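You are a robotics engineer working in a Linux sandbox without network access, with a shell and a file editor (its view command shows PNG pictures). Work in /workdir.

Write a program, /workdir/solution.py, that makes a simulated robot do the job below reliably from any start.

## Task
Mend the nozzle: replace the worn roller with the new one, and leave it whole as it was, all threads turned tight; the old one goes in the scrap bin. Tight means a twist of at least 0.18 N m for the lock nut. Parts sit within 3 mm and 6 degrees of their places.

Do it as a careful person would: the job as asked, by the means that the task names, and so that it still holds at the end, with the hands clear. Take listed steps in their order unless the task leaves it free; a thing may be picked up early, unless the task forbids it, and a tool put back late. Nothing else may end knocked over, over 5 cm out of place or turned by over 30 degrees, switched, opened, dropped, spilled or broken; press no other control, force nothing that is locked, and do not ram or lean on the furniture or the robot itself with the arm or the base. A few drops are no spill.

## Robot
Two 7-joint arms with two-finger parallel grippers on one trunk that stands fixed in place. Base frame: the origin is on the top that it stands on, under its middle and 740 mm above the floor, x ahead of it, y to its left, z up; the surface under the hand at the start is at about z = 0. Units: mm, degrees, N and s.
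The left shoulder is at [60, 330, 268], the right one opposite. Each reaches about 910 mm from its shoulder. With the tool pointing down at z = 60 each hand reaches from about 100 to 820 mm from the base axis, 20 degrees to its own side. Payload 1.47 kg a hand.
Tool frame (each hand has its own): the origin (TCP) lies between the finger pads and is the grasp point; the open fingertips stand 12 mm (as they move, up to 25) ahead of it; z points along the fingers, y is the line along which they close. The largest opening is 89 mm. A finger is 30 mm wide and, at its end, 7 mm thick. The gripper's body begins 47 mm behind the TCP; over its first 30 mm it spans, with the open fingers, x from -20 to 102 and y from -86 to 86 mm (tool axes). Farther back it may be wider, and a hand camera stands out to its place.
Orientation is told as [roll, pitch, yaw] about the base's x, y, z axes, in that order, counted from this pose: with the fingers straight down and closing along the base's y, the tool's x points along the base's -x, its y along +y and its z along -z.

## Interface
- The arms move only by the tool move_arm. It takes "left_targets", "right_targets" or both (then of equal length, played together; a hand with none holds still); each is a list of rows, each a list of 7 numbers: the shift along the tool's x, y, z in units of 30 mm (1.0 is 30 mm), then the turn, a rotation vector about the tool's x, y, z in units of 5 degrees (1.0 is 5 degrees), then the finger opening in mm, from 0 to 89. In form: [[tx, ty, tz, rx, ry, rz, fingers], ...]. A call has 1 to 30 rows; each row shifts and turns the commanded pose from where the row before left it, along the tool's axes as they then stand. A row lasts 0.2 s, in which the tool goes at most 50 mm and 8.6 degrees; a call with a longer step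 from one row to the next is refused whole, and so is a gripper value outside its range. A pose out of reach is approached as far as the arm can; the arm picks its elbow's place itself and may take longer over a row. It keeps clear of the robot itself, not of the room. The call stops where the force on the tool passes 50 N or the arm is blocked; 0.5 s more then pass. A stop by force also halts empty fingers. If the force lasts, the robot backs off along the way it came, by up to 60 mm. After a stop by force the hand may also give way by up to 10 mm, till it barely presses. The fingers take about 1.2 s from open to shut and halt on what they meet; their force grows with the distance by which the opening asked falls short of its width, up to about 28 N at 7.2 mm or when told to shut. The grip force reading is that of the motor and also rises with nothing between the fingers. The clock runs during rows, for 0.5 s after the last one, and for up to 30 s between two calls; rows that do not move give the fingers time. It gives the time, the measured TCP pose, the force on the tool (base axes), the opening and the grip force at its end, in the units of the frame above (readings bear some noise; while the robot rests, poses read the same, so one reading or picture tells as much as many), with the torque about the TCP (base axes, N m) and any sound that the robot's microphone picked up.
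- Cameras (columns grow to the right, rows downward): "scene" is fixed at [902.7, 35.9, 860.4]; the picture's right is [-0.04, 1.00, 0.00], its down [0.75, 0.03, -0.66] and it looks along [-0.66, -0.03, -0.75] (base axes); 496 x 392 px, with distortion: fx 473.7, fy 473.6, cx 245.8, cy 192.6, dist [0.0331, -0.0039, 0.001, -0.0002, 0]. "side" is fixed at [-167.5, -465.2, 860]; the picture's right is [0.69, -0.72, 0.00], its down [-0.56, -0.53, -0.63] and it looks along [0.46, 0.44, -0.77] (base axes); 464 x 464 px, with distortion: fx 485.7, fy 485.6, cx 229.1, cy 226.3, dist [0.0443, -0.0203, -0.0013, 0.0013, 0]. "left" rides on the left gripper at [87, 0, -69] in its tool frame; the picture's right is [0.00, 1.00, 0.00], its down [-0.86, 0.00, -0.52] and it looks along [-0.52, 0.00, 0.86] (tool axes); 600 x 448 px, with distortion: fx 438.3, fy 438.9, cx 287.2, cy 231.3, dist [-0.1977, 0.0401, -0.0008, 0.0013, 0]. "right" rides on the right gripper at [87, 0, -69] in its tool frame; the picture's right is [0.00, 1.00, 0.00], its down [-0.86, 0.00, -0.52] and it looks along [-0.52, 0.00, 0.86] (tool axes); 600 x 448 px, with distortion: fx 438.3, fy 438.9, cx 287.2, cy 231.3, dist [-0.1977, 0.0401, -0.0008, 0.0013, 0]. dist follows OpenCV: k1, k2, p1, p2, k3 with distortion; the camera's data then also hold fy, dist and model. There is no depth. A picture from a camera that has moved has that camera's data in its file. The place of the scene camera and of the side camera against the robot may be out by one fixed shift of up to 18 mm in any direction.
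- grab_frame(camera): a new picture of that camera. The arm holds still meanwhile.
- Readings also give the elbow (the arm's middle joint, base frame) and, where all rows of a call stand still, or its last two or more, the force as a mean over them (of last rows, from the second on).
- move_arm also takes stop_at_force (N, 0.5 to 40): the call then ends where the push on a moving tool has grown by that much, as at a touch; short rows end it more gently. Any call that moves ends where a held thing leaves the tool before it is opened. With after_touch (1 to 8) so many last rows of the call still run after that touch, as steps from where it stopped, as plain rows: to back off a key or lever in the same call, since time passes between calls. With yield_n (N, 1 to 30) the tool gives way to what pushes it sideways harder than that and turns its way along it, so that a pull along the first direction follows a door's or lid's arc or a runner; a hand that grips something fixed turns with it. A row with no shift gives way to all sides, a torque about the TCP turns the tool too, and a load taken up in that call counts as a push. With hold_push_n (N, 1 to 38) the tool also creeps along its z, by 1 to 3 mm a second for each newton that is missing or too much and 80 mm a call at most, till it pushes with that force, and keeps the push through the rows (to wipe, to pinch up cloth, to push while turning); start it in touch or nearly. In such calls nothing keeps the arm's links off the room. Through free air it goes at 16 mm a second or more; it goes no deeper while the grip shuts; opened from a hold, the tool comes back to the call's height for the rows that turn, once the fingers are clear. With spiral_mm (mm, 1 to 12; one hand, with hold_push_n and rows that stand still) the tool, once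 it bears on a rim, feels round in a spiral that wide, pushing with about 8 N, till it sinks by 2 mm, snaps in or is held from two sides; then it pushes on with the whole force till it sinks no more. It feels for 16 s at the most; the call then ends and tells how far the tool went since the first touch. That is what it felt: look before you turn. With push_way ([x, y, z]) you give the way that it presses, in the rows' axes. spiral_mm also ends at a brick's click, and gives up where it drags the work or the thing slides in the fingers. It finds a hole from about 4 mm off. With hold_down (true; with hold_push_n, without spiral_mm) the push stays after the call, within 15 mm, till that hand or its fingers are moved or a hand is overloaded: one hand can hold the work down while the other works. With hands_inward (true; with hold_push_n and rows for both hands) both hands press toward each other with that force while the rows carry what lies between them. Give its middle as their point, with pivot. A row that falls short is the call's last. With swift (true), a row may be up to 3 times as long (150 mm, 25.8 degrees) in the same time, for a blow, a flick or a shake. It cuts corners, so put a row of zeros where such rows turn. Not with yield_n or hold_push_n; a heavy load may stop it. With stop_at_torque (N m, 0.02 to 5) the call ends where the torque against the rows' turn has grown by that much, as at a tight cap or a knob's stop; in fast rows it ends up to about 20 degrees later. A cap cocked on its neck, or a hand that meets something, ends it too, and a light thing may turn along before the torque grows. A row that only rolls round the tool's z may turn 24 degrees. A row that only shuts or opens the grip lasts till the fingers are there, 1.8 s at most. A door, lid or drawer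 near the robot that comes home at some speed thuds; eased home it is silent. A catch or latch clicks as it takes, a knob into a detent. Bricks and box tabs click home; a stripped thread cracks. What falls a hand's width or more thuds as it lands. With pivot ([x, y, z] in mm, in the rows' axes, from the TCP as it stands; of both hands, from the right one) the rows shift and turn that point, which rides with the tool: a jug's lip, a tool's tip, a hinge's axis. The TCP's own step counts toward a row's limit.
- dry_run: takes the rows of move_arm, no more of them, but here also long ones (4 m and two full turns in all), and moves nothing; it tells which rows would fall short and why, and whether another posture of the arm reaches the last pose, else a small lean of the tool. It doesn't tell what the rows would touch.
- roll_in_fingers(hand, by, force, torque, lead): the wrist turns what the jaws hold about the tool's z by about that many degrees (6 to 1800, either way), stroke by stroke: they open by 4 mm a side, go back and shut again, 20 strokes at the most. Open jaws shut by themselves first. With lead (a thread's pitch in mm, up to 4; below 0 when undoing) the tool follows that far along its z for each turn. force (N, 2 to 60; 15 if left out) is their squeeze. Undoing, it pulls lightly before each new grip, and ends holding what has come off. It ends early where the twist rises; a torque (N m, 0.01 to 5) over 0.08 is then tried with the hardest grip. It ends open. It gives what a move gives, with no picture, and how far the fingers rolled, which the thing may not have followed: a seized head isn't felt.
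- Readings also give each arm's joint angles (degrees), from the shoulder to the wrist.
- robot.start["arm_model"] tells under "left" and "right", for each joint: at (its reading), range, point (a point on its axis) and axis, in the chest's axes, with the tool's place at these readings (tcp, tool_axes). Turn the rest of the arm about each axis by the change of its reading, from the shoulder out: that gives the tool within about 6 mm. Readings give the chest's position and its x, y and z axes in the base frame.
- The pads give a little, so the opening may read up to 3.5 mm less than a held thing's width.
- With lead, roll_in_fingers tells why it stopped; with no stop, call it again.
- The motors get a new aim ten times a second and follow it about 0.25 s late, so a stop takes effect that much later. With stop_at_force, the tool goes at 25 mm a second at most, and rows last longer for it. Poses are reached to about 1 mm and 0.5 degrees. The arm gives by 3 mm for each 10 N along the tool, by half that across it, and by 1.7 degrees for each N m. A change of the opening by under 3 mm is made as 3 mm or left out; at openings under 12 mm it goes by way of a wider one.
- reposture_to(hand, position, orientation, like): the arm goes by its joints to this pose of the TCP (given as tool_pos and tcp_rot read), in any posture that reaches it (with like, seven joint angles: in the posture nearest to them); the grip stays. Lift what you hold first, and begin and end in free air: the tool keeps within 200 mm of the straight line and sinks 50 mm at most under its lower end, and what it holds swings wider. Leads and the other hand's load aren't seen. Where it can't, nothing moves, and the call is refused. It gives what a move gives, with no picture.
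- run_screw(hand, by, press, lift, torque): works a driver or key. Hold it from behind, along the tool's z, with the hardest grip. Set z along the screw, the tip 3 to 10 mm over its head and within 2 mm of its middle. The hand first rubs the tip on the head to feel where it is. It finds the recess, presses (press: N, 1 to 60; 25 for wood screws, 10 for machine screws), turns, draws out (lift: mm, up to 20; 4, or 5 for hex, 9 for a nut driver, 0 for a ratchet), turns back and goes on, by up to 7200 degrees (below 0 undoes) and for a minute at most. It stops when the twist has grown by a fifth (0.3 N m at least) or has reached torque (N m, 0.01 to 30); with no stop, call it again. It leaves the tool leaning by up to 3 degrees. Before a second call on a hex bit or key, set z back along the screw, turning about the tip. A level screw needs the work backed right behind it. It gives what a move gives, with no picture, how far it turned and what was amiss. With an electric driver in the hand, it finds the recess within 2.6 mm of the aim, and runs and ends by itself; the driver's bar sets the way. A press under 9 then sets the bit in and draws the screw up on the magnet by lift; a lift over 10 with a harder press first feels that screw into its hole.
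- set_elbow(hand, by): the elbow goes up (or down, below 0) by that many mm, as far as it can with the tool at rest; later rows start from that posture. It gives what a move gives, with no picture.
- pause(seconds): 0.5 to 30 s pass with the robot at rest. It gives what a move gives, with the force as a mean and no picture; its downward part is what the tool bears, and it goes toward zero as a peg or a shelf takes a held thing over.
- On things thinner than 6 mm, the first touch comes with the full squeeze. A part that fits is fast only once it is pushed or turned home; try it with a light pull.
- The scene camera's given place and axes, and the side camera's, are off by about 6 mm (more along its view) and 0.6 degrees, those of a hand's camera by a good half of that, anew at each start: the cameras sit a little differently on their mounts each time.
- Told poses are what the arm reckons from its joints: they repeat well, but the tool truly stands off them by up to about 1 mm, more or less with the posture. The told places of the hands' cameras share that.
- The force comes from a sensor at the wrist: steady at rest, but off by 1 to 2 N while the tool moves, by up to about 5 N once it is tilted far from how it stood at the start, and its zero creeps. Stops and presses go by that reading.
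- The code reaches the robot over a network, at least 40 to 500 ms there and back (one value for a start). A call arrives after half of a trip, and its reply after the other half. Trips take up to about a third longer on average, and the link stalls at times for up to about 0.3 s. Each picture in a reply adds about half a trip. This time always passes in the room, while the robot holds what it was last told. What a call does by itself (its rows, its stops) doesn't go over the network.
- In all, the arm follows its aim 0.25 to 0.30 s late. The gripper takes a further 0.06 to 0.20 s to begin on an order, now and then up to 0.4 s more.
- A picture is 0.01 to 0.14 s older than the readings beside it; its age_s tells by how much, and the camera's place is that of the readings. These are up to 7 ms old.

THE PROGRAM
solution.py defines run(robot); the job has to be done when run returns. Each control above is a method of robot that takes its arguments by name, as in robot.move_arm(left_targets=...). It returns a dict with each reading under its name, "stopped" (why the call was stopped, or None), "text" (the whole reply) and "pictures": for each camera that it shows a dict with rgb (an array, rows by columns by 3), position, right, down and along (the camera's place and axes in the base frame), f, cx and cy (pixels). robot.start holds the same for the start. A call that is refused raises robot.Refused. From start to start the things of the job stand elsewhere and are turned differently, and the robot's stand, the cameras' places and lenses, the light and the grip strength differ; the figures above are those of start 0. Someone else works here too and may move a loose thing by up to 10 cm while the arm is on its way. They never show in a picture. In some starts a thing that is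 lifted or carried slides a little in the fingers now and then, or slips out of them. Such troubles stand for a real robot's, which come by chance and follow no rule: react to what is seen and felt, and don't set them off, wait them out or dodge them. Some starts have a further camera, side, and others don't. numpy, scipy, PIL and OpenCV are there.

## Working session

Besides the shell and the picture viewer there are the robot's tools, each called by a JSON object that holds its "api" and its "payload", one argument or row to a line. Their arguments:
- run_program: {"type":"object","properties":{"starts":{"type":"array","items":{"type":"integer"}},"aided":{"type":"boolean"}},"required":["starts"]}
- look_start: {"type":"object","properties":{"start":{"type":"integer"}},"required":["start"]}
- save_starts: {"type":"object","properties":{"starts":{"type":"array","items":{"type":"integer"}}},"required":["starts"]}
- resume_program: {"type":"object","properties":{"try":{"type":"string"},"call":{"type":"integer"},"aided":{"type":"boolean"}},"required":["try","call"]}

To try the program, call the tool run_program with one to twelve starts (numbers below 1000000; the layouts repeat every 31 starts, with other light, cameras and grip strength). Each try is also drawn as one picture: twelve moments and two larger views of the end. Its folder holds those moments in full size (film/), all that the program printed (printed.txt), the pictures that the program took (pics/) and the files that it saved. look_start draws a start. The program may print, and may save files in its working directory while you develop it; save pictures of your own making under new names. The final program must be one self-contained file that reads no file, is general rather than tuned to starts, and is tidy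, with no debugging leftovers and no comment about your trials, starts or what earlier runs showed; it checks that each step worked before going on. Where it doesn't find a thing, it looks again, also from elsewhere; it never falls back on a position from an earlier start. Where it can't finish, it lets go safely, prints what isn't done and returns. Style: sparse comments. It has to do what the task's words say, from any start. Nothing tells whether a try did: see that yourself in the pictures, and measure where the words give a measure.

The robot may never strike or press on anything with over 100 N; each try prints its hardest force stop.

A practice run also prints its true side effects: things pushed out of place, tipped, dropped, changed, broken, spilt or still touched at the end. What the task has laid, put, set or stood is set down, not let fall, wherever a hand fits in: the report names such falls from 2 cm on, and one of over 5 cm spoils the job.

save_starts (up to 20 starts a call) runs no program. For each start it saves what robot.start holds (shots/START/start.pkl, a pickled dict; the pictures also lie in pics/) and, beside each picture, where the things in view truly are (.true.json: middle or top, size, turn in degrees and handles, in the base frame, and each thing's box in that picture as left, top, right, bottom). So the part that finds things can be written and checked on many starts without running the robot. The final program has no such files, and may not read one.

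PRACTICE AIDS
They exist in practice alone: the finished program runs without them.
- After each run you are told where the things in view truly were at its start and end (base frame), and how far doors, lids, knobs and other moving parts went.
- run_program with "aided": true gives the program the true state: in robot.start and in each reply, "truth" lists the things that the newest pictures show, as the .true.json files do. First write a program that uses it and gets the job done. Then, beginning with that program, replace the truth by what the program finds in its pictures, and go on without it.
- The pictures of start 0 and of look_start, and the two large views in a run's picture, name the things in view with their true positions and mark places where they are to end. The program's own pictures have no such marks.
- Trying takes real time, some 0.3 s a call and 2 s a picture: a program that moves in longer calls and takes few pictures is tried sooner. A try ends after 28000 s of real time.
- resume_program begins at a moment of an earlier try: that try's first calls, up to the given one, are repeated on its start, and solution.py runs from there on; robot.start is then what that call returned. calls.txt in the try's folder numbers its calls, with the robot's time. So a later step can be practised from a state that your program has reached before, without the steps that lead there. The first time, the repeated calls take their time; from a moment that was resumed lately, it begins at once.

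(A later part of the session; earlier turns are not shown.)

```bash
cd /workdir; cat src/hand.py; sed -n 1,260p src/job.py
```

```text
# ---------------------------------------------------------------- the hands

CLEAR_Z, HOVER, REACH = 125.0, 70.0, 660.0
EASY_POSTURE = [-34, -35, 0, 130, 0, 85, -34]


def apart(one, other):
    return math.hypot(*(one[:2, 3] - other[:2, 3]))


def lean(frame):
    return math.degrees(math.acos(np.clip(frame[2, 2], -1, 1)))


def outlook(target, distance, yaw, pitch):
    """The tool pose from which the hand's camera has the target in the middle."""
    frame = pose(yaw=yaw, pitch=pitch) @ DOWN
    return pose(*(target[:3, 3] - (frame @ CAMERA @ pose(z=distance))[:3, 3])) @ frame


def outline(opening):
    """Points on the outside of the gripper, in the tool frame."""
    half = opening / 2
    finger = [(x, half + y, 25) for x in (-15.5, 0, 15.5) for y in (0, 7)]
    finger += [(x, half + y, z) for x in (-7, 7) for y, z in ((14.6, 17), (22, -5), (34, -20))]
    body = [(x, y, -47) for x in (-20, 20, 60, 102) for y in (0, 25)] + [(0, half + 42, -47), (115, 25, -80)]
    body += [(x, y, z) for x, y in ((-50, 0), (0, 55), (60, 30)) for z in (-130, -200)]
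    points = np.array(finger + body, float)
    return np.vstack([points, points * [1, -1, 1]])


class Hand(Arm):
    def __init__(self, robot, name):
        super().__init__(robot, name)
        x, y = SHOULDERS[name]
        self.eye, self.rest = Eye(), pose(x + 240, 1.5 * y, 350, 180) @ DOWN
        self.load, self.grip, self.bite = None, None, 0.0

    def snap(self):
        return View(self.robot.grab_frame(camera=self.name)["pictures"][self.name], self.eye)

    def stretch(self, frame):
        return apart(frame, pose(*SHOULDERS[self.name]))

    def strain(self, frame):
        """Zero for a pose that the arm takes easily; grows beyond its reach or its wrist's range."""
        return (max(abs(self.wrist_turn(frame)[0] - 180) - 155, 0) + max(lean(frame @ DOWN) - 66, 0)
                + max(self.stretch(frame) - REACH, 0) + max(200 - self.stretch(frame @ pose(z=-150)), 0) / 5)

    def go(self, *goals, **options):
        if self.move(*goals, **options):
            log("heldup", self, goals[-1], np.array(self.read("joint angles")))  #D
            raise Setback(f"the {self.name} hand was held up ({self.reply['stopped'] or 'out of reach'})")

    def travel(self, goal, over=CLEAR_Z, **options):
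        """Up, across and down."""
        if self.aim[2, 3] < over - 3:
            self.go(at_height(self.aim, over))
        self.unwind()
        self.raise_elbow()
        self.go(*[at_height(goal, over)] * bool(goal[2, 3] < over - 3), goal, **options)

    def unwind(self):
        if abs(self.read("joint angles")[2]) > 110:
            log("unwind", self, np.array(self.read("joint angles")))  #D
            self.move(self.rest)
            self.reply = self.robot.reposture_to(hand=self.name, position=self.read("tool_pos"),
                                                 orientation=self.read("tcp_rot"), like=EASY_POSTURE)
            self.aim = self.tool

    def raise_elbow(self):
        elbow = np.array(self.read("elbow"))[:2] - SHOULDERS[self.name]
        x, y = self.aim[:2, 3] - SHOULDERS[self.name]
        if abs(x * elbow[1] - y * elbow[0]) > 140 * math.hypot(x, y):
            log("elbow", self, np.array(self.read("elbow")), np.array(self.read("joint angles")))  #D
            self.reply = self.robot.set_elbow(hand=self.name, by=200)
            self.aim = self.tool

    def stand_by(self):
        if np.linalg.norm(self.rest[:3, 3] - self.aim[:3, 3]) > 20:
            self.travel(self.rest, opening=89)

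    def close_on(self, name, least, most):
        self.bite = self.fingers(0)
        if not least < self.bite < most:
            raise Setback(f"the fingers missed the {name}")

    @property
    def holds(self):
        return self.opening == 0 and self.width > max(self.bite - 8, 4)

    @property
    def held(self):
        """Where the load is."""
        return self.tool @ inv(self.grip)

    def bear(self, goal, **options):
        """Moves the load to the goal; true if it touched something."""
        stopped = self.move(goal @ self.grip, **options)
        if not self.holds:
            log("slip", self, self.reply["stopped"])  #D
            raise Setback(f"the {self.load.name} slipped out of the fingers")
        return stopped

    def lift(self, over):
        here = self.aim @ inv(self.grip)
        if here[2, 3] < over - 3 and self.bear(at_height(here, over), step=5, stop_at_force=10):
            raise Setback(f"the {self.load.name} is caught")

    def carry(self, goal, over):
        """Lifts the load, gives it the goal's tilt and takes it across to above the goal."""
        self.lift(over)
        tool = goal @ self.grip
        tilted = pose(yaw=heading(self.aim) - heading(tool)) @ tool @ inv(self.grip)
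        tilted[:3, 3] = *(self.aim @ inv(self.grip))[:2, 3], over
        for place in [tilted] * bool(2 < np.linalg.norm(turn_of(inv(self.held) @ tilted)) < 40) + [goal]:
            if self.bear(at_height(place, over), step=30, turn=7):
                raise Setback(f"the {self.load.name} was held up on its way")

    def lower(self, goal, force=3.0):
        """Lowers the load till it touches; gives its height above the goal."""
        gap = self.held[2, 3] - goal[2, 3]
        self.bear(raised(goal, gap), step=10, turn=3)
        self.bear(raised(goal, -5), step=max(2.0, (gap + 6) / 30), stop_at_force=force)
        return self.held[2, 3] - goal[2, 3]

    def release(self):
        if self.load:
            self.load.place, self.load = self.held, None
        self.fingers(min(self.width + 6, 89))
        self.go(self.aim @ pose(z=-35), step=12)


# ---------------------------------------------------------------- the job

NUT_GRIP = pose(-5, 0, 20) @ DOWN
STROKE_Z, TIGHT, TIGHT_ENOUGH, FALLEN = 73.5, 0.26, 0.21, 25
OVERVIEWS = (("right", -330), ("left", 330), ("left", 0), ("left", 520), ("right", -520))

# Boxes are (x from, x to, y from, y to, top).
NOZZLE_BOXES = [(-128, 40, -137, 137, 20), (-107, -103, -124, 124, 52), (-33, -29, -124, 124, 52),
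                (-107, -29, -124, -100, 52), (-107, -29, 100, 124, 52), (-29, 22, -112, 112, 37),
                (-22, 22, -128, -108, 50), (-22, 22, 108, 128, 50), (19, 85, -18, 18, 53)]
LEAFLET_BOXES = [(x, 400, -900, 900, top) for x, top in ((112, 60), (130, 130), (165, 200), (200, 265))]
ROBOT_BOXES = [(-60, 62, -50, 50, 900), (0, 122, 268, 392, 300), (0, 122, -392, -268, 300)]


class Part:
    def __init__(self, name, find, shape, boxes, widths=None, stands=0.0, room=None, distance=280):
        self.name, self.find, self.shape, self.boxes = name, find, shape, boxes
        self.widths, self.stands, self.room, self.distance = widths, stands, room, distance
        self.place = self.spot = self.twin = None


def covers(frame, box, points):
    """How far each point is outside the box; below zero within it."""
    x, y, z = apply(inv(frame), points).T
    return np.max([box[0] - x, x - box[1], box[2] - y, y - box[3], z - box[4]], axis=0)


def crossing(views, places):
    """The point nearest to the lines of sight to the places."""
    rays = [place[:3, 3] - view.frame[:3, 3] for view, place in zip(views, places)]
    across = [1.0001 * np.eye(3) - np.outer(ray, ray) / (ray @ ray) for ray in rays]
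    return np.linalg.solve(sum(across), sum(a @ place[:3, 3] for a, place in zip(across, places)))


def roller_grip(offset, tilt=0.0, flip=0, height=15.0):
    """The camera looks along the roller from the end that the grip is offset toward."""
    return pose(pitch=tilt) @ pose(yaw=flip) @ pose(0, -offset, height, 90) @ DOWN


class Job:
    def __init__(self, robot):
        self.hands = {name: Hand(robot, name) for name in SHOULDERS}
        self.troubles = (Setback, robot.Refused, np.linalg.LinAlgError)
        self.nozzle, self.bare, self.blocked = None, np.zeros(len(CELLS), bool), []
        roller_box = [(-21, 21, -ROLLER_HALF, ROLLER_HALF, 21)]
        self.plate = Part("sole plate", find_plate, plate_shape,
                          [(-111, -25, -124, 124, PLATE_Z), (-25, 19, -108, 108, SHELF_Z), (-7, 7, -19, 19, 54)],
                          (11, 17), -DECK_Z, (-115, 23, -130, 130))
        self.nuts = [Part("lock nut", find_nuts, nut_shape, [(-13, 13, -13, 13, 13)],
                          (22, 28), NUT_STANDS, (-44, 44, -36, 36)) for _ in range(2)]
        self.nuts[0].twin, self.nuts[1].twin = self.nuts[::-1]
        self.new = Part("new roller", find_new_roller, drum_shape, roller_box, (33, 45), 20.0, (-50, 50, -128, 128))
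        self.worn = Part("worn roller", find_worn_roller, worn_shape, roller_box, (33, 45), 20.0, (-50, 50, -128, 128))
        self.bin = Part("scrap bin", find_bin, bin_shape, [(-BIN_X, BIN_X, -BIN_Y, BIN_Y, BIN_Z)], distance=400)
        self.parts = [self.plate, *self.nuts, self.new, self.worn, self.bin]

    # ---- room to move

    def hand_for(self, *places):
        places = [place for place in places if place is not None]
        return self.use(min(self.hands.values(), key=lambda hand: max(map(hand.stretch, places))))

    def use(self, hand):
        for other in self.hands.values():
            if other is not hand:
                other.stand_by()
        return hand

    def obstacles(self, but=None):
        boxes = [(np.eye(4), box) for box in ROBOT_BOXES] + [(self.nozzle, box) for box in NOZZLE_BOXES + LEAFLET_BOXES]
        return boxes + [(part.place, box) for part in self.parts
                        if part is not but and part.place is not None for box in part.boxes]

    def cost(self, hand, frame, opening, but=None, margin=8.0):
        """Zero for a tool pose within reach and with a margin to everything around."""
        points = apply(frame, outline(opening))
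        gap = min(covers(where, box, points).min() for where, box in self.obstacles(but))
        return max(margin - gap, 0) + max(-3 - points[:, 2].min(), 0) + hand.strain(frame)

    def choose_spot(self, part, near, hand=None):
        """Reserves a free patch of table for the part, near a place and as far as may be seen to be bare."""
        taken = self.obstacles(part) + self.blocked + [(other.spot, (*other.room, 99)) for other in self.parts
                                                       if other is not part and other.spot is not None]
        free = np.all([covers(where, box, CELLS) > 0 for where, box in taken], axis=0)
        if hand:
            free &= np.linalg.norm(CELLS[:, :2] - SHOULDERS[hand.name], axis=1) < REACH
        doubt = np.where(free, 6.0 * ~self.bare, 1e6).reshape(CELL_ROWS, -1)
        doubt[[0, -1]] = doubt[:, [0, -1]] = 1e6
        x0, x1, y0, y1 = part.room
        spots = []
        for yaw, size in ((0, (y1 - y0, x1 - x0)), (90, (x1 - x0, y1 - y0))):
            cost = cv2.boxFilter(doubt, -1, [round(side / CELL) for side in size], normalize=False).ravel()
            cost += np.linalg.norm(CELLS[:, :2] - near[:2, 3], axis=1) + yaw
            spots.append((cost.min(), pose(*CELLS[cost.argmin()], yaw) @ pose(-(x0 + x1) / 2, 0, part.stands)))
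        cost, spot = min(spots, key=lambda spot: spot[0])
        log("spot", part.name, spot, cost)  #D
        if cost > 1e5:
            raise Setback(f"there is no room to put the {part.name} down")
        part.spot = spot

    # ---- looking

    def overview(self):
        for name, y in OVERVIEWS:
            hand = self.use(self.hands[name])
            hand.travel(pose(365, y, 398, 180, 9) @ DOWN, over=398, opening=89)
            yield hand.snap()

    def outlooks(self, hand, part):
        """Poses that show the part's place along up to four clearly different lines of sight."""
        middle = part.place @ pose(*np.reshape(part.boxes[0][:4], (2, 2)).mean(1), part.boxes[0][4] / 2)
        frames = [(outlook(middle, farther * part.distance, yaw, pitch), penalty) for yaw in range(0, 360, 15)
                  for farther, pitch, penalty in ((1, 8, 0), (1.4, 8, 250), (1, 30, 300))]
        frames.sort(key=lambda f: 20 * self.cost(hand, f[0], 89, margin=25) + f[1]
                    + abs(hand.wrist_turn(f[0])[0] - hand.wrist_turn(hand.aim)[0]))
        chosen = []
        for frame, _ in frames:
            if (all(lean(inv(frame @ CAMERA) @ other @ CAMERA) > 21 for other in chosen)
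                    and self.cost(hand, frame, 89, margin=10) < 4):
                chosen.append(frame)
        return chosen[:4]

    def sight(self, part, view):
        """Takes the part's place from the view, if it shows there."""
        found = [place for place in part.find(view)
                 if part.twin is None or part.twin.place is None or apart(place, part.twin.place) > 15]
        if found:
            part.place = found[0] if part.place is None else min(found, key=lambda place: apart(place, part.place))
        return bool(found)

    def locate(self, part):
        """Measures the part from two sides; where it isn't any more, searches the whole table first."""
        for _ in range(2):
            if part.place is not None and self.measure(part):
                return part.place
            any(self.sight(part, view) for view in self.overview())
        raise Setback(f"the {part.name} is not to be seen")

    def measure(self, part):
        hand, before = self.hand_for(part.place), part.place
        views, places = [], []
        for frame in self.outlooks(hand, part):
            hand.travel(frame, opening=89)
            view = hand.snap()
            if not self.sight(part, view):
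                log("unseen", part.name, hand)  #D
                continue
            views, places = views[-1:] + [view], places[-1:] + [part.place]
            if len(views) == 2:
                guesses = [pose(*(crossing(views, places) - place[:3, 3])) @ place for place in (*places, before)]
                fits = [fit(views, part.shape, guess, FREE if part in self.nuts else LEVEL) for guess in guesses]
                place, score = max(fits, key=lambda f: f[1] + 0.1 * (lean(inv(before) @ f[0]) < 20))
                log("loc", part.name, place, score, view)  #D
                if score > 0.55:
                    part.place, part.view = place, view
                    return True
        return False

    def measure_shell(self, hand):
        for yaw in (180, 150, 210):
            hand.travel(outlook(self.nozzle @ pose(-60, 0, RIM_Z), 270, yaw, 25), opening=89)
            place, score = fit([hand.snap()], shell_shape, self.nozzle, FLAT)
            log("shell", place, score)  #D
            if score > 0.7:
                self.nozzle = place
                return
        raise Setback("the open nozzle is not to be seen")

    def survey(self):
        sought = (self.plate, self.bin, self.new)
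        for count, view in enumerate(self.overview()):
            self.bare |= bare_table(view)
            for part in sought:
                self.sight(part, view)
            if count >= 2 and all(part.place is not None for part in sought):
                break
        if self.plate.place is None:
            raise Setback("the nozzle is not to be seen")
        self.nozzle = pose(*self.plate.place[:2, 3], 0, heading(self.plate.place))
        for hand in self.hands.values():
            self.calibrate(self.use(hand))
        self.plate.place, self.worn.place = self.nozzle, self.nozzle @ SEAT
        self.choose_spot(self.plate, self.nozzle @ SEAT)
        for nut, side in zip(self.nuts, (-1, 1)):
            nut.place = self.nozzle @ pose(0, side * STUD_Y, NUT_SEATED)
            self.choose_spot(nut, nut.place)
        return True

    def calibrate(self, hand):
        """Finds how the camera sits on the hand, from the sole plate seen all round."""
        middle = self.nozzle @ pose(-37, 0, 200)
        stop = hand.wrist_turn(middle)[1]
        frames = [pose(*middle[:3, 3], stop + turn) for turn in (90, 180, 270)]
        frames += [pose(*apply(self.nozzle, (-25, y, 140)), stop + 270) for y in (-60, 60)]
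        views = []
        for frame in frames:
            hand.travel(frame @ DOWN, opening=89)
            views.append(hand.snap())
        place, score = fit(views, plate_shape, self.nozzle, (10, 10, 0.01, 0.01, 0.01, 2), (16, 10, 6, 3, 2), True)
        log("cal", hand.name, place, score, hand.eye.mount)  #D
        if score < 0.7:
            hand.eye.mount = np.eye(4)
            raise Setback("the sole plate can't be measured")
        self.nozzle = place
        for view in views:
            self.bare |= bare_table(view)

    # ---- handling

    def best_grip(self, hand, part, grips, opening):
        """Of (grip, penalty) pairs, the grip that leaves the hand most room."""
        return min(grips, key=lambda g: self.cost(hand, part.place @ g[0], opening, part) + g[1])[0]

    def approach(self, hand, part, grip, opening):
        """Hovers over the grip and makes sure that the part is still there."""
        hand.travel(part.place @ grip @ pose(z=-HOVER), opening=opening)
        view = hand.snap()
        place, score = fit([view], part.shape, part.place, (3, 3, 3, 0.01, 0.01, 1))
        log("hover", part.name, place[:3, 3] - part.place[:3, 3], score)  #D
        if score < 0.45 or apart(place, part.place) > 6:
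            raise Setback(f"the {part.name} has moved")
        camera = view.frame[2, 3]
        part.place = view.nearer(place, (camera - part.place[2, 3]) / (camera - place[2, 3]))

    def pick(self, hand, part, grip, opening, short=3.0):
        self.approach(hand, part, grip, opening)
        goal = part.place @ grip
        hand.move(goal, step=3, stop_at_force=4)
        log("pick", part.name, hand, goal[2, 3])  #D
        if hand.tool[2, 3] > goal[2, 3] + short:
            raise Setback(f"the fingers can't get at the {part.name}")
        self.take(hand, part)

    def take(self, hand, part):
        hand.close_on(part.name, *part.widths)
        centred = pose(y=(inv(hand.tool) @ part.place)[1, 3])
        hand.load, hand.grip = part, inv(part.place) @ hand.tool @ centred

    def check_grip(self, hand, shape, slack):
        """Looks whether the load has slid or tipped in the fingers, and allows for it."""
        view = hand.snap()
        expected = view.tool @ inv(hand.grip)
        for tip in (0, -10, 10, -20, 20):
            guess = view.tool @ pose(z=18, pitch=tip) @ pose(z=-18) @ inv(hand.grip)
            place, score = fit([view], shape, guess, slack, (30, 16, 8, 4, 2))
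            slid = inv(expected) @ place
            log("held", hand.load.name, slid, score)  #D
            if score > 0.4:
                if np.linalg.norm(slid[:3, 3]) > 2.5 or np.linalg.norm(turn_of(slid)) > 1.5:
                    hand.grip = inv(place) @ view.tool
                return view
        raise Setback(f"the {hand.load.name} doesn't sit right in the fingers")

    def ways_down(self, hand):
        """The poses that the load may take on its spot, each with a penalty. A fallen nut is turned upright."""
        part = hand.load
        if part in self.nuts and lean(part.place) > FALLEN:
            goals = [part.spot @ pose(yaw=yaw, pitch=-slant) for yaw in range(0, 360, 15) for slant in (0, 13, 90, 103)]
```

```bash
cd /workdir; sed -n 260,615p src/job.py; cat tools/log.py tools/build.sh tools/lib.py tools/dbg.py tools/summ.py tools/sub.py
```

```text
            goals = [part.spot @ pose(yaw=yaw, pitch=-slant) for yaw in range(0, 360, 15) for slant in (0, 13, 90, 103)]
            return [(goal, lean(goal) / 8 + abs(hand.wrist_turn(goal)[0] - 180) / 20) for goal in goals]
        step = 360 if part is self.plate else 15 if part in self.nuts else 180
        goals = [part.spot @ pose(yaw=yaw) for yaw in range(0, 360, step)]
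        return [(goal, abs(hand.wrist_turn(goal @ hand.grip)[0] - hand.wrist_turn(hand.aim)[0]) / 90) for goal in goals]

    def park(self, hand):
        """Sets the load down on its spot."""
        part = hand.load
        for _ in range(3):
            if part.spot is None or hand.stretch(part.spot) > REACH:
                self.choose_spot(part, hand.held, hand)
            goal = min(self.ways_down(hand), key=lambda g: self.cost(hand, g[0] @ hand.grip, hand.bite + 7, part) + g[1])[0]
            hand.carry(goal, part.stands + 76)
            gap = hand.lower(goal)
            log("park", part.name, gap, hand, goal)  #D
            if gap < 9:
                return hand.release()
            self.blocked.append((part.spot, (*np.multiply(part.room, 0.5), 99)))
            part.spot = None
        raise Setback(f"the {part.name} can't be put down")

    def recover(self):
        """Leaves both hands empty and above the work."""
        for hand in self.hands.values():
            if hand.load and hand.holds:
                with contextlib.suppress(*self.troubles):
                    self.park(hand)
            if hand.load and hand.holds:
                hand.move(at_height(hand.aim, 28), step=4, stop_at_force=4)
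            if hand.load:
                hand.load.place, hand.load = at_height(hand.held, min(hand.held[2, 3], hand.load.stands + 20)), None
            if hand.opening == 0:
                hand.fingers(min(hand.width + 7, 89))
            if hand.aim[2, 3] < CLEAR_Z:
                hand.move(at_height(hand.aim, CLEAR_Z), step=5, stop_at_force=15)

    # ---- the nuts

    def stud(self, side, at=None):
        frame = self.nozzle @ pose(0, side * STUD_Y)
        return frame if at is None else pose(*at[:2, 3], 0, heading(frame))

    def on_stud(self, nut, side):
        return apart(nut.place, self.stud(side)) < 5 and nut.place[2, 3] < NUT_LOOSE + 3

    def retake(self, hand, stud, yaw):
        """Opens, swings back above the plate's step and takes the nut afresh."""
        grip = stud @ pose(z=STROKE_Z, yaw=yaw) @ pose(-5) @ DOWN
        back = (hand.wrist_turn(hand.aim)[0] - hand.wrist_turn(grip)[0]) / 8
        rows = [[0] * 6, [0] * 6, [0, 0, hand.aim[2, 3] - STROKE_Z - 11, 0, 0, 0], [0] * 6]
        rows += [[0, 0, 0, 0, 0, back]] * 8 * (abs(back) > 1)
        if hand.play([row + [31] for row in rows], pivot=[-5, 0, 0]):
            raise Setback("the hand was held up over the lock nut")
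        hand.go(grip, step=6)
        hand.close_on("lock nut", 22, 28)

    def turn(self, hand, angle, rows, sink=0.0, rest=0, **options):
        return hand.play([[0, 0, sink / rows, 0, 0, angle / rows, 0]] * rows + [[0] * 7] * rest,
                         pivot=[-5, 0, 0], **options)

    def reach_nut(self, hand, nut, side, yaw):
        nut.place = at_height(self.stud(side, nut.place), nut.place[2, 3])
        self.approach(hand, nut, pose(yaw=yaw) @ NUT_GRIP, 33)
        stud = self.stud(side, nut.place)
        hand.move(stud @ pose(z=STROKE_Z + 1, yaw=yaw) @ pose(-5) @ DOWN, step=3, stop_at_force=4)
        if hand.tool[2, 3] > STROKE_Z + 4:
            raise Setback("the fingers can't get at the lock nut")
        hand.close_on(nut.name, *nut.widths)
        return stud

    def unscrew(self, hand, nut, side):
        stud = self.reach_nut(hand, nut, side, 90)
        strokes = round(2 * (NUT_LOOSE - nut.place[2, 3]))
        for stroke in range(26):
            if self.turn(hand, -180, 8, -0.5):
                raise Setback("the hand was held up while undoing the lock nut")
            if stroke >= strokes:
                nut.place = at_height(stud, NUT_LOOSE + 0.5)
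                grip = inv(nut.place) @ hand.tool
                free = not hand.move(raised(hand.aim, 5), step=0.7, stop_at_force=3)
                log("pull", stroke, hand)  #D
                if free:
                    hand.load, hand.grip = nut, grip
                    return
            self.retake(hand, stud, 90)
        raise Setback("the lock nut won't come off")

    def pick_nut(self, hand, nut):
        nut.place = pose(*nut.place[:3, 3])
        grips = [(pose(yaw=yaw) @ NUT_GRIP, abs(wrapped(yaw - 270)) / 90) for yaw in range(0, 360, 15)]
        self.pick(hand, nut, self.best_grip(hand, nut, grips, 36), 36)
        hand.grip = pose(yaw=-heading(hand.grip)) @ hand.grip

    def stand_up(self, hand, nut):
        """Takes a fallen nut across its wheel, from the side that lets the hand tilt it upright."""
        x, y, _ = nut.place[:3, 2]
        level = pose(*nut.place[:3, 3], math.degrees(math.atan2(-y, -x)))
        nut.place = level @ pose(pitch=-lean(nut.place))
        grips = []
        for yaw, pitch, penalty in ((0, -15, 0), (0, 0, 4), (180, 0, 6)):
            tool = level @ pose(yaw=yaw, pitch=pitch) @ NUT_GRIP
            tool = raised(tool, max(1.5 - apply(tool, outline(36))[:, 2].min(), 0))
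            grips.append((inv(nut.place) @ tool, penalty))
        self.pick(hand, nut, self.best_grip(hand, nut, grips, 36), 36)
        self.park(hand)

    def take_off_nut(self, nut, side):
        place = self.locate(nut)
        if place[2, 3] < 20 and lean(place) < FALLEN:
            return True
        hand = self.hand_for(place, nut.spot)
        if self.on_stud(nut, side):
            self.unscrew(hand, nut, side)
        elif lean(place) > FALLEN:
            return self.stand_up(hand, nut)
        else:
            self.pick_nut(hand, nut)
        self.park(hand)

    def set_on_stud(self, hand, nut, side):
        self.pick_nut(hand, nut)
        goal = self.stud(side) @ pose(z=NUT_LOOSE, yaw=270)
        hand.carry(goal, NUT_STANDS + 76)
        view = self.check_grip(hand, nut_shape, (4, 0.3, 3, 0.3, 5, 0.01))
        stud, score = fit([view], stud_shape, self.stud(side), FLAT)
        log("stud", stud[:2, 3] - self.stud(side)[:2, 3], score)  #D
        if score > 0.4:
            goal = self.stud(side, stud) @ pose(z=NUT_LOOSE, yaw=270)
        gap = hand.lower(goal)
        log("set", gap, hand)  #D
        if gap > 3:
            hand.play([[0] * 7] * 10, hold_push_n=6, spiral_mm=4)
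            log("spiral", hand.held[2, 3] - goal[2, 3], hand)  #D
        if hand.held[2, 3] > goal[2, 3] + 3:
            raise Setback("the lock nut doesn't find its stud")
        nut.place, hand.load = goal, None
        hand.fingers(31)
        hand.go(raised(hand.aim, 25), step=12)

    def twist(self, hand):
        lever = (hand.tool[:3, 3] - apply(hand.tool, (-5, 0, 0))) / 1000
        return hand.read("torque")[2] + np.cross(lever, hand.force)[2]

    def tighten(self, hand, nut, side):
        """Runs the nut down, then turns it on in small steps; gives the twist that it took."""
        stud = self.reach_nut(hand, nut, side, 270)
        for stroke in range(22):
            if self.turn(hand, 180, 8, 1.0 if stroke < 3 else 0.5, stop_at_torque=0.1):
                self.retake(hand, stud, 270)
                idle, twists = self.twist(hand), []
                for count in range(24):
                    self.turn(hand, 5, 2, rest=2)
                    twists.append(self.twist(hand) - idle)
                    if max(twists) > TIGHT or (count > 4 and max(twists) < 0.06):
                        break
                log("twists", stroke, idle, np.array(twists) * 100)  #D
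                if max(twists) > TIGHT_ENOUGH:
                    hand.release()
                    return max(twists)
            self.retake(hand, stud, 270)
        raise Setback("the lock nut doesn't turn tight")

    def put_on_nut(self, nut, side):
        place = self.locate(nut)
        hand = self.hand_for(place, self.stud(side))
        if not self.on_stud(nut, side):
            if lean(place) > FALLEN:
                return self.stand_up(hand, nut)
            self.set_on_stud(hand, nut, side)
        self.tighten(hand, nut, side)
        return self.locate(nut)[2, 3] < NUT_SEATED + 1.5

    # ---- the sole plate

    def pick_plate(self, hand, goal):
        grips = [pose(0, 0, 64.5, yaw) @ DOWN for yaw in (90, 270)]
        grips = [(grip, hand.strain(goal @ grip) + abs(hand.wrist_turn(goal @ grip)[0] - 180) / 90) for grip in grips]
        self.pick(hand, self.plate, self.best_grip(hand, self.plate, grips, 18), 18)

    def park_plate(self):
        hand = self.hand_for(self.plate.place, self.plate.spot)
        if self.plate.spot is None:
            self.choose_spot(self.plate, self.plate.place, hand)
        self.pick_plate(hand, self.plate.spot)
        self.park(hand)

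    def take_off_plate(self):
        place = self.locate(self.plate)
        if place[2, 3] < 10 - DECK_Z and lean(place) < 5:
            return True
        self.park_plate()

    def put_on_plate(self):
        place = self.locate(self.plate)
        if apart(place, self.nozzle) < 3 and abs(place[2, 3]) < 1.5 and lean(place) < 1.2:
            self.nozzle = pose(*place[:2, 3], 0, heading(place))
            return True
        if place[2, 3] > 20 - DECK_Z and apart(place, self.nozzle) < 200:
            return self.park_plate()
        hand = self.hand_for(place, self.nozzle)
        self.measure_shell(hand)
        self.pick_plate(hand, self.nozzle)
        hand.carry(self.nozzle, 42)
        self.check_grip(hand, held_plate_shape, (0.5, 6, 5, 4, 0.5, 0.5))
        gap = hand.lower(self.nozzle, 4)
        log("plate", gap, hand)  #D
        if gap > 3:
            hand.play([[0] * 7] * 10, hold_push_n=7, spiral_mm=4)
            log("spiral", hand.held[2, 3], hand)  #D
        if hand.held[2, 3] > 3:
            raise Setback("the sole plate doesn't find its studs")
        hand.release()

    # ---- the rollers

    def feel_in(self, hand, goal):
        """Gets the fingers down between roller and walls; the torque tells which of them has landed on a rim."""
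        for _ in range(10):
            hand.move(at_height(goal, RIM_Z + 19), step=3, stop_at_force=5, rest=2)
            force, torque = hand.force, np.array(hand.read("torque"))
            hand.move(at_height(goal, hand.tool[2, 3] - 5), step=2, rest=2)
            log("feel", hand)  #D
            side = np.sign((hand.read("torque") - torque) @ goal[:3, 0])
            if hand.force[2] - force[2] < 3:
                hand.move(goal, step=3, stop_at_force=10)
                return
            hand.move(at_height(goal, hand.tool[2, 3] + 2.5))
            goal = goal @ pose(y=0.6 * side)
        raise Setback("the fingers can't get at the worn roller")

    def scrap_worn_roller(self):
        scrap, place = self.locate(self.bin), self.locate(self.worn)
        scrap = pose(*scrap[:2, 3], 0, wrapped(heading(scrap), 180))
        x, y, z = (inv(scrap) @ place)[:3, 3]
        if abs(x) < BIN_X - 20 and abs(y) < 35 and z < BIN_FLOOR + 30:
            return True
        hand = self.hand_for(place, scrap)
        grips = [(roller_grip(offset, 0, flip, 16), abs(offset) / 15) for offset in range(-60, 61, 15) for flip in (0, 180)]
        if covers(self.nozzle, (-103, -33, -40, 40, RIM_Z), place[None, :3, 3])[0] < 0:
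            grip = min(grips, key=lambda g: hand.strain(place @ g[0]) + g[1])[0]
            self.approach(hand, self.worn, grip, 41)
            self.feel_in(hand, self.worn.place @ grip)
            self.take(hand, self.worn)
        else:
            self.pick(hand, self.worn, self.best_grip(hand, self.worn, grips, 52), 52, short=5)
        log("worn", hand)  #D
        goal = min((scrap @ pose(z=BIN_FLOOR + 20, yaw=yaw) for yaw in (0, 180)),
                   key=lambda goal: abs(hand.wrist_turn(goal @ hand.grip)[0] - 180))
        hand.lift(105)
        self.check_grip(hand, worn_shape, (0.5, 0.5, 4, 8, 0.01, 0.5))
        hand.carry(goal, 105)
        self.check_grip(hand, worn_shape, (0.5, 0.5, 4, 8, 0.01, 0.5))
        gap = hand.lower(goal)
        log("bin", gap, hand)  #D
        if gap > 10:
            raise Setback("the worn roller doesn't go into the bin")
        hand.release()

    def put_in_new_roller(self):
        new, seat = self.new, self.nozzle @ SEAT
        place = self.locate(new)
        if np.linalg.norm(place[:3, 3] - seat[:3, 3]) < 3.5 and abs(place[:3, 1] @ seat[:3, 1]) > math.cos(0.03):
            return True
        square = squared(new.view, place)
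        roll = turn_of(inv(place) @ square)[1]
        log("roll", roll)  #D
        hand = self.hand_for(place, seat)
        if abs(roll) < 4 and apart(place, seat) > 60:
            self.measure_shell(hand)
        tilt = roll if abs(roll) < 4 else np.clip(roll / 2, -15, 15)
        grips = [(roller_grip(offset, tilt, flip, 15 + abs(tilt) / 8), abs(offset - 30) / 20)
                 for offset in range(-75, 76, 15) for flip in (0, 180)]
        grip = self.best_grip(hand, new, grips, 52)
        self.pick(hand, new, grip, 52, short=6)
        hand.grip = pose(pitch=-roll) @ hand.grip
        if hand.grip[1, 0] > 0:
            hand.grip = pose(yaw=180) @ hand.grip
        log("grip", hand.grip)  #D
        if abs(roll) < 4 and hand.grip[1, 3] < -10:
            self.insert(hand)
        else:
            self.park(hand)

    def insert(self, hand):
        """Sets one end block into its slot, holds it against the end wall and lays the other in."""
        seat = min((self.nozzle @ SEAT @ pose(yaw=yaw) for yaw in (0, 180)),
                   key=lambda seat: abs(hand.wrist_turn(seat @ hand.grip)[0] - 180))

        def slanted(push, depth, tilt):
            corner = pose(0, ROLLER_HALF + push, RIM_Z - SEAT[2, 3], roll=-tilt)
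            return seat @ corner @ pose(0, -ROLLER_HALF, 15 - depth)

        hand.carry(slanted(-3.5, 0, 5), 100)
        self.check_grip(hand, drum_shape, (0.5, 6, 4, 4, 0.01, 0.5))
        gap = hand.lower(raised(slanted(-3.5, 8, 5), 5), 5)
        log("low end", gap + 5, hand)  #D
        if gap > -2:
            raise Setback("the new roller doesn't find its slot")
        hand.bear(slanted(-3.5, 8, 5), rest=2)
        idle = hand.force
        for push in np.arange(1.0, 15, 1.5):
            hand.bear(slanted(push, 8, 5), step=1.5, rest=2)
            if (idle - hand.force) @ seat[:3, 1] > 6:
                break
        log("pushed", push, hand)  #D
        hand.bear(slanted(push, 8, 0), turn=1, step=3, stop_at_force=8, rest=2)
        log("level", hand)  #D
        hand.bear(slanted(push - 1, 13.5, 0), step=3, stop_at_force=12, rest=2)
        log("down", hand)  #D
        hand.release()

    # ---- the whole

    def steps(self):
        nuts = list(zip(self.nuts, (-1, 1), ("right", "left")))
        return [("looking the nozzle over", self.survey, ()),
                *[(f"taking off the {name} lock nut", self.take_off_nut, (nut, side)) for nut, side, name in nuts],
                ("taking off the sole plate", self.take_off_plate, ()),
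                ("scrapping the worn roller", self.scrap_worn_roller, ()),
                ("putting in the new roller", self.put_in_new_roller, ()),
                ("putting back the sole plate", self.put_on_plate, ()),
                *[(f"tightening the {name} lock nut", self.put_on_nut, (nut, side)) for nut, side, name in nuts]]

    def achieve(self, step, arguments):
        """A step acts on what it sees, and is repeated till it reports its goal as reached."""
        for _ in range(TRIES):
            try:
                if step(*arguments):
                    return True
            except self.troubles as trouble:
                print(f"Setback: {trouble}.")
                self.recover()
        return False

    def withdraw(self):
        for hand in self.hands.values():
            hand.deadline = math.inf
        self.recover()
        for hand in self.hands.values():
            with contextlib.suppress(*self.troubles):
                hand.stand_by()


def run(robot):
    job = Job(robot)
    steps = job.steps()
    try:
        while steps and job.achieve(*steps[0][1:]):
            mark(job, steps[0][0])  #D
            steps.pop(0)
    except OutOfTime:
        print("Out of time.")
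    finally:
        job.withdraw()
    print("Not done: " + ", ".join(step[0] for step in steps) + "." if steps else "The nozzle is mended.")


def log(*items):
    out = []
    j = lambda v, n=1: " ".join("%g" % round(float(x), n) for x in np.ravel(v))
    for item in items:
        if isinstance(item, Hand):
            out.append(f"[{item.name[0]} t{item.reply['t']:.0f} p {j(item.read('tool_pos'))} F {j(item.force, 0)} T {j(item.read('torque'), 2)} w{item.width}{' STOP' if item.reply['stopped'] else ''}]")
        elif isinstance(item, View):
            continue
        elif isinstance(item, np.ndarray) and item.shape == (4, 4):
            out.append(f"<{j(item[:3, 3])} / {j(Rotation.from_matrix(item[:3, :3]).as_euler('xyz', degrees=True))}>")
        elif isinstance(item, np.ndarray):
            out.append(f"({j(item)})")
        elif isinstance(item, (float, np.floating)):
            out.append("%g" % round(item, 2))
        else:
            out.append(str(item))
    with open("log.txt", "a") as f:
        f.write(" ".join(out) + "\n")


import builtins, warnings
warnings.simplefilter("ignore")
def print(*a):
    log("!!", *a)
    builtins.print(*a)


import pickle
CALLS = [0]
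class Counting:
    def __init__(self, robot): self._r = robot
    def __getattr__(self, k):
        v = getattr(self._r, k)
        if k in ("start", "Refused") or not callable(v): return v
        def f(*a, **kw):
            CALLS[0] += 1
            return v(*a, **kw)
        return f
def mark(job, name):
    log("==", name, max(h.reply["t"] for h in job.hands.values()), "call", CALLS[0])
    pickle.dump(dict(nozzle=job.nozzle, bare=np.packbits(job.bare), blocked=job.blocked, parts=[(p.place, p.spot) for p in job.parts],
                     eyes={n: (h.eye.mount, h.eye.gain) for n, h in job.hands.items()}), open(f"state_{CALLS[0]}.pkl", "wb"))
def restore(robot, data):
    s = pickle.loads(data); job = Job(robot)
    job.nozzle, job.bare, job.blocked = s["nozzle"], np.unpackbits(s["bare"])[:len(CELLS)].astype(bool), s["blocked"]
    for p, (a, b) in zip(job.parts, s["parts"]): p.place, p.spot = a, b
    for n, h in job.hands.items(): h.eye.mount, h.eye.gain = s["eyes"][n]
    return job
_run = run
def run(robot):
    _run(Counting(robot))
#!/bin/bash
# build.sh dev [extra files] | final
cd /workdir
if [ "$1" = final ]; then cat src/{motion,vision,parts,hand,job}.py | grep -v '#D$' > solution.py
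else shift; cat src/{motion,vision,parts,hand,job}.py tools/log.py "$@" > solution.py; fi
python3 -m py_compile solution.py && wc -l solution.py
import pickle,sys,os,glob,json
for f in ['motion','vision','parts','hand','job']: exec(open('/workdir/src/%s.py'%f).read())
np.set_printoptions(precision=2,suppress=True,linewidth=160)
def loadp(f):
    if f.endswith('.pkl'): return pickle.load(open(f,'rb'))
    p=json.load(open(f[:-4]+'.json'));p['rgb']=cv2.imread(f)[...,::-1].copy();return p
def V(f,eye): 
    p=loadp(f);v=View(p,eye);v.pic=p;return v
def six(T): return np.r_[T[:3,3],Rotation.from_matrix(T[:3,:3]).as_euler('xyz',degrees=True)]
def tr(v,name): return [t for t in v.pic['truth'] if t['name']==name and 'centre' in t]
def draw(v,items,s=1.5,gam=1):
    im=cv2.resize(np.clip(v.rgb[...,::-1],0,255).astype(np.uint8),None,fx=s,fy=s,interpolation=cv2.INTER_CUBIC)
    for place,shape in items:
        e=shape(apply(inv(place),v.frame[:3,3]))
        for u in v.project(apply(place,e[:,:3])):
            cv2.circle(im,tuple(np.round(((u+.5)*s-.5)*16).astype(int).tolist()),16,(0,255,0),-1,cv2.LINE_AA,4)
    return im
sys.path.insert(0,'/workdir/tools')
from mont import mont
STARTS=[1,3,8,9,13,17,26,28,2,5,23,7]
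import re
def eyes_of(run):
    """Eyes with the last logged calibration of a run."""
    eyes={'left':Eye(),'right':Eye()}
    for h in eyes:
        V(sorted(f for f in glob.glob(f'{run}/pics/*_{h}.png') if not f.split('/')[-1].startswith('000'))[0],eyes[h])
        l=[l for l in open(run+'/log.txt') if l.startswith('cal '+h)][-1]
        n=[float(x) for x in re.findall(r'-?[\d.]+',l.split('<')[-1])]
        eyes[h].mount=pose(*n[:3],n[5],n[4],n[3])
    return eyes
def views_of(run):
    eyes=eyes_of(run);out=[]
    for f in sorted(glob.glob(f'{run}/pics/*.png'),key=lambda f:int(f.split('/')[-1].split('_')[0])):
        h=f.split('_')[-1][:-4]
        if h in eyes and not f.split('/')[-1].startswith('000'): out.append((f,eyes[h]))
    return out

import pickle
def show(a,tag=''):
    L=a.reply;n=a.name
    j=lambda v:' '.join('%g'%round(float(x),2) for x in v)
    print(tag,n[0],L['t'],'| c',j(np.round(a.aim[:3,3],1)),'| p',j(L[n+'_tool_pos']),'| r',j(L[n+'_tcp_rot']),'| F',j(a.force),'| T',j(L[n+'_torque']),'| w',L[n+'_grip_width'],'|',(L['stopped'] or '')[:110].replace('stopped in ','').replace('the force on the tool ',''))
def extra(a):
    print('   >>',[l for l in a.reply['text'].split('\n') if not l.startswith(('left','right','chest','t:'))])
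def snap(a,name):
    r=a.robot.grab_frame(camera=a.name);pic=dict(r['pictures'][a.name]);pic['truth']=r.get('truth');pic['w']=a.width
    pickle.dump(pic,open(name+'.pkl','wb'));cv2.imwrite(name+'.png',pic['rgb'][...,::-1])
def look(a,target,dist,yaw=0,pitch=0,name=None):
    T=pose(0,0,0,yaw,pitch)@DOWN
    T[:3,3]=np.array(target,float)-T[:3,:3]@(np.array([-.517,0,.856])*dist+[87,0,-69])
    a.move(T);snap(a,name)
def truth(robot,names=None,cam='scene',quiet=False):
    T=robot.grab_frame(camera=cam)['truth']
    T=T['things'] if isinstance(T,dict) else T
    for t in T:
        if not quiet and 'centre' in t and (names is None or t['name'] in names): print('    truth',t['name'],t['centre'],t['yaw'],t['tilt'],t['foot_top_z'])
    return T
def tp(*a,**k): return pose(*a,**k)@DOWN
import json,pickle,numpy as np
for s in range(31):
    T={}
    for c in ['scene','side','left','right']:
        try: d=json.load(open(f'shots/{s}/pics/000_{c}.true.json'))
        except: continue
        for t in d['things']:
            if 'top' not in t: T[t['name']]=t
    st=pickle.load(open(f'shots/{s}/start.pkl','rb'))
    n=T['new roller']
    print(s,len(st['pictures']),'new',n['centre'],n['yaw'],n['tilt'],'noz',T['turbo nozzle']['centre'][:2],T['turbo nozzle']['yaw'],'bin',T['scrap bin']['centre'][:2],'leaf',T['leaflet']['centre'][:2],T['leaflet']['yaw'],set(T)-{'new roller','turbo nozzle','scrap bin','leaflet','lock nut','worn roller','sole plate'})
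def sub(f,a,b):
    f='/workdir/src/'+f+'.py';s=open(f).read();assert s.count(a)==1,(a,s.count(a));open(f,'w').write(s.replace(a,b))
def block(f,start,end,new):
    f='/workdir/src/'+f+'.py';s=open(f).read();assert s.count(start)==1,(start,s.count(start));i=s.index(start);j=s.index(end,i+1) if end else len(s);open(f,'w').write(s[:i]+new+s[j:])
```

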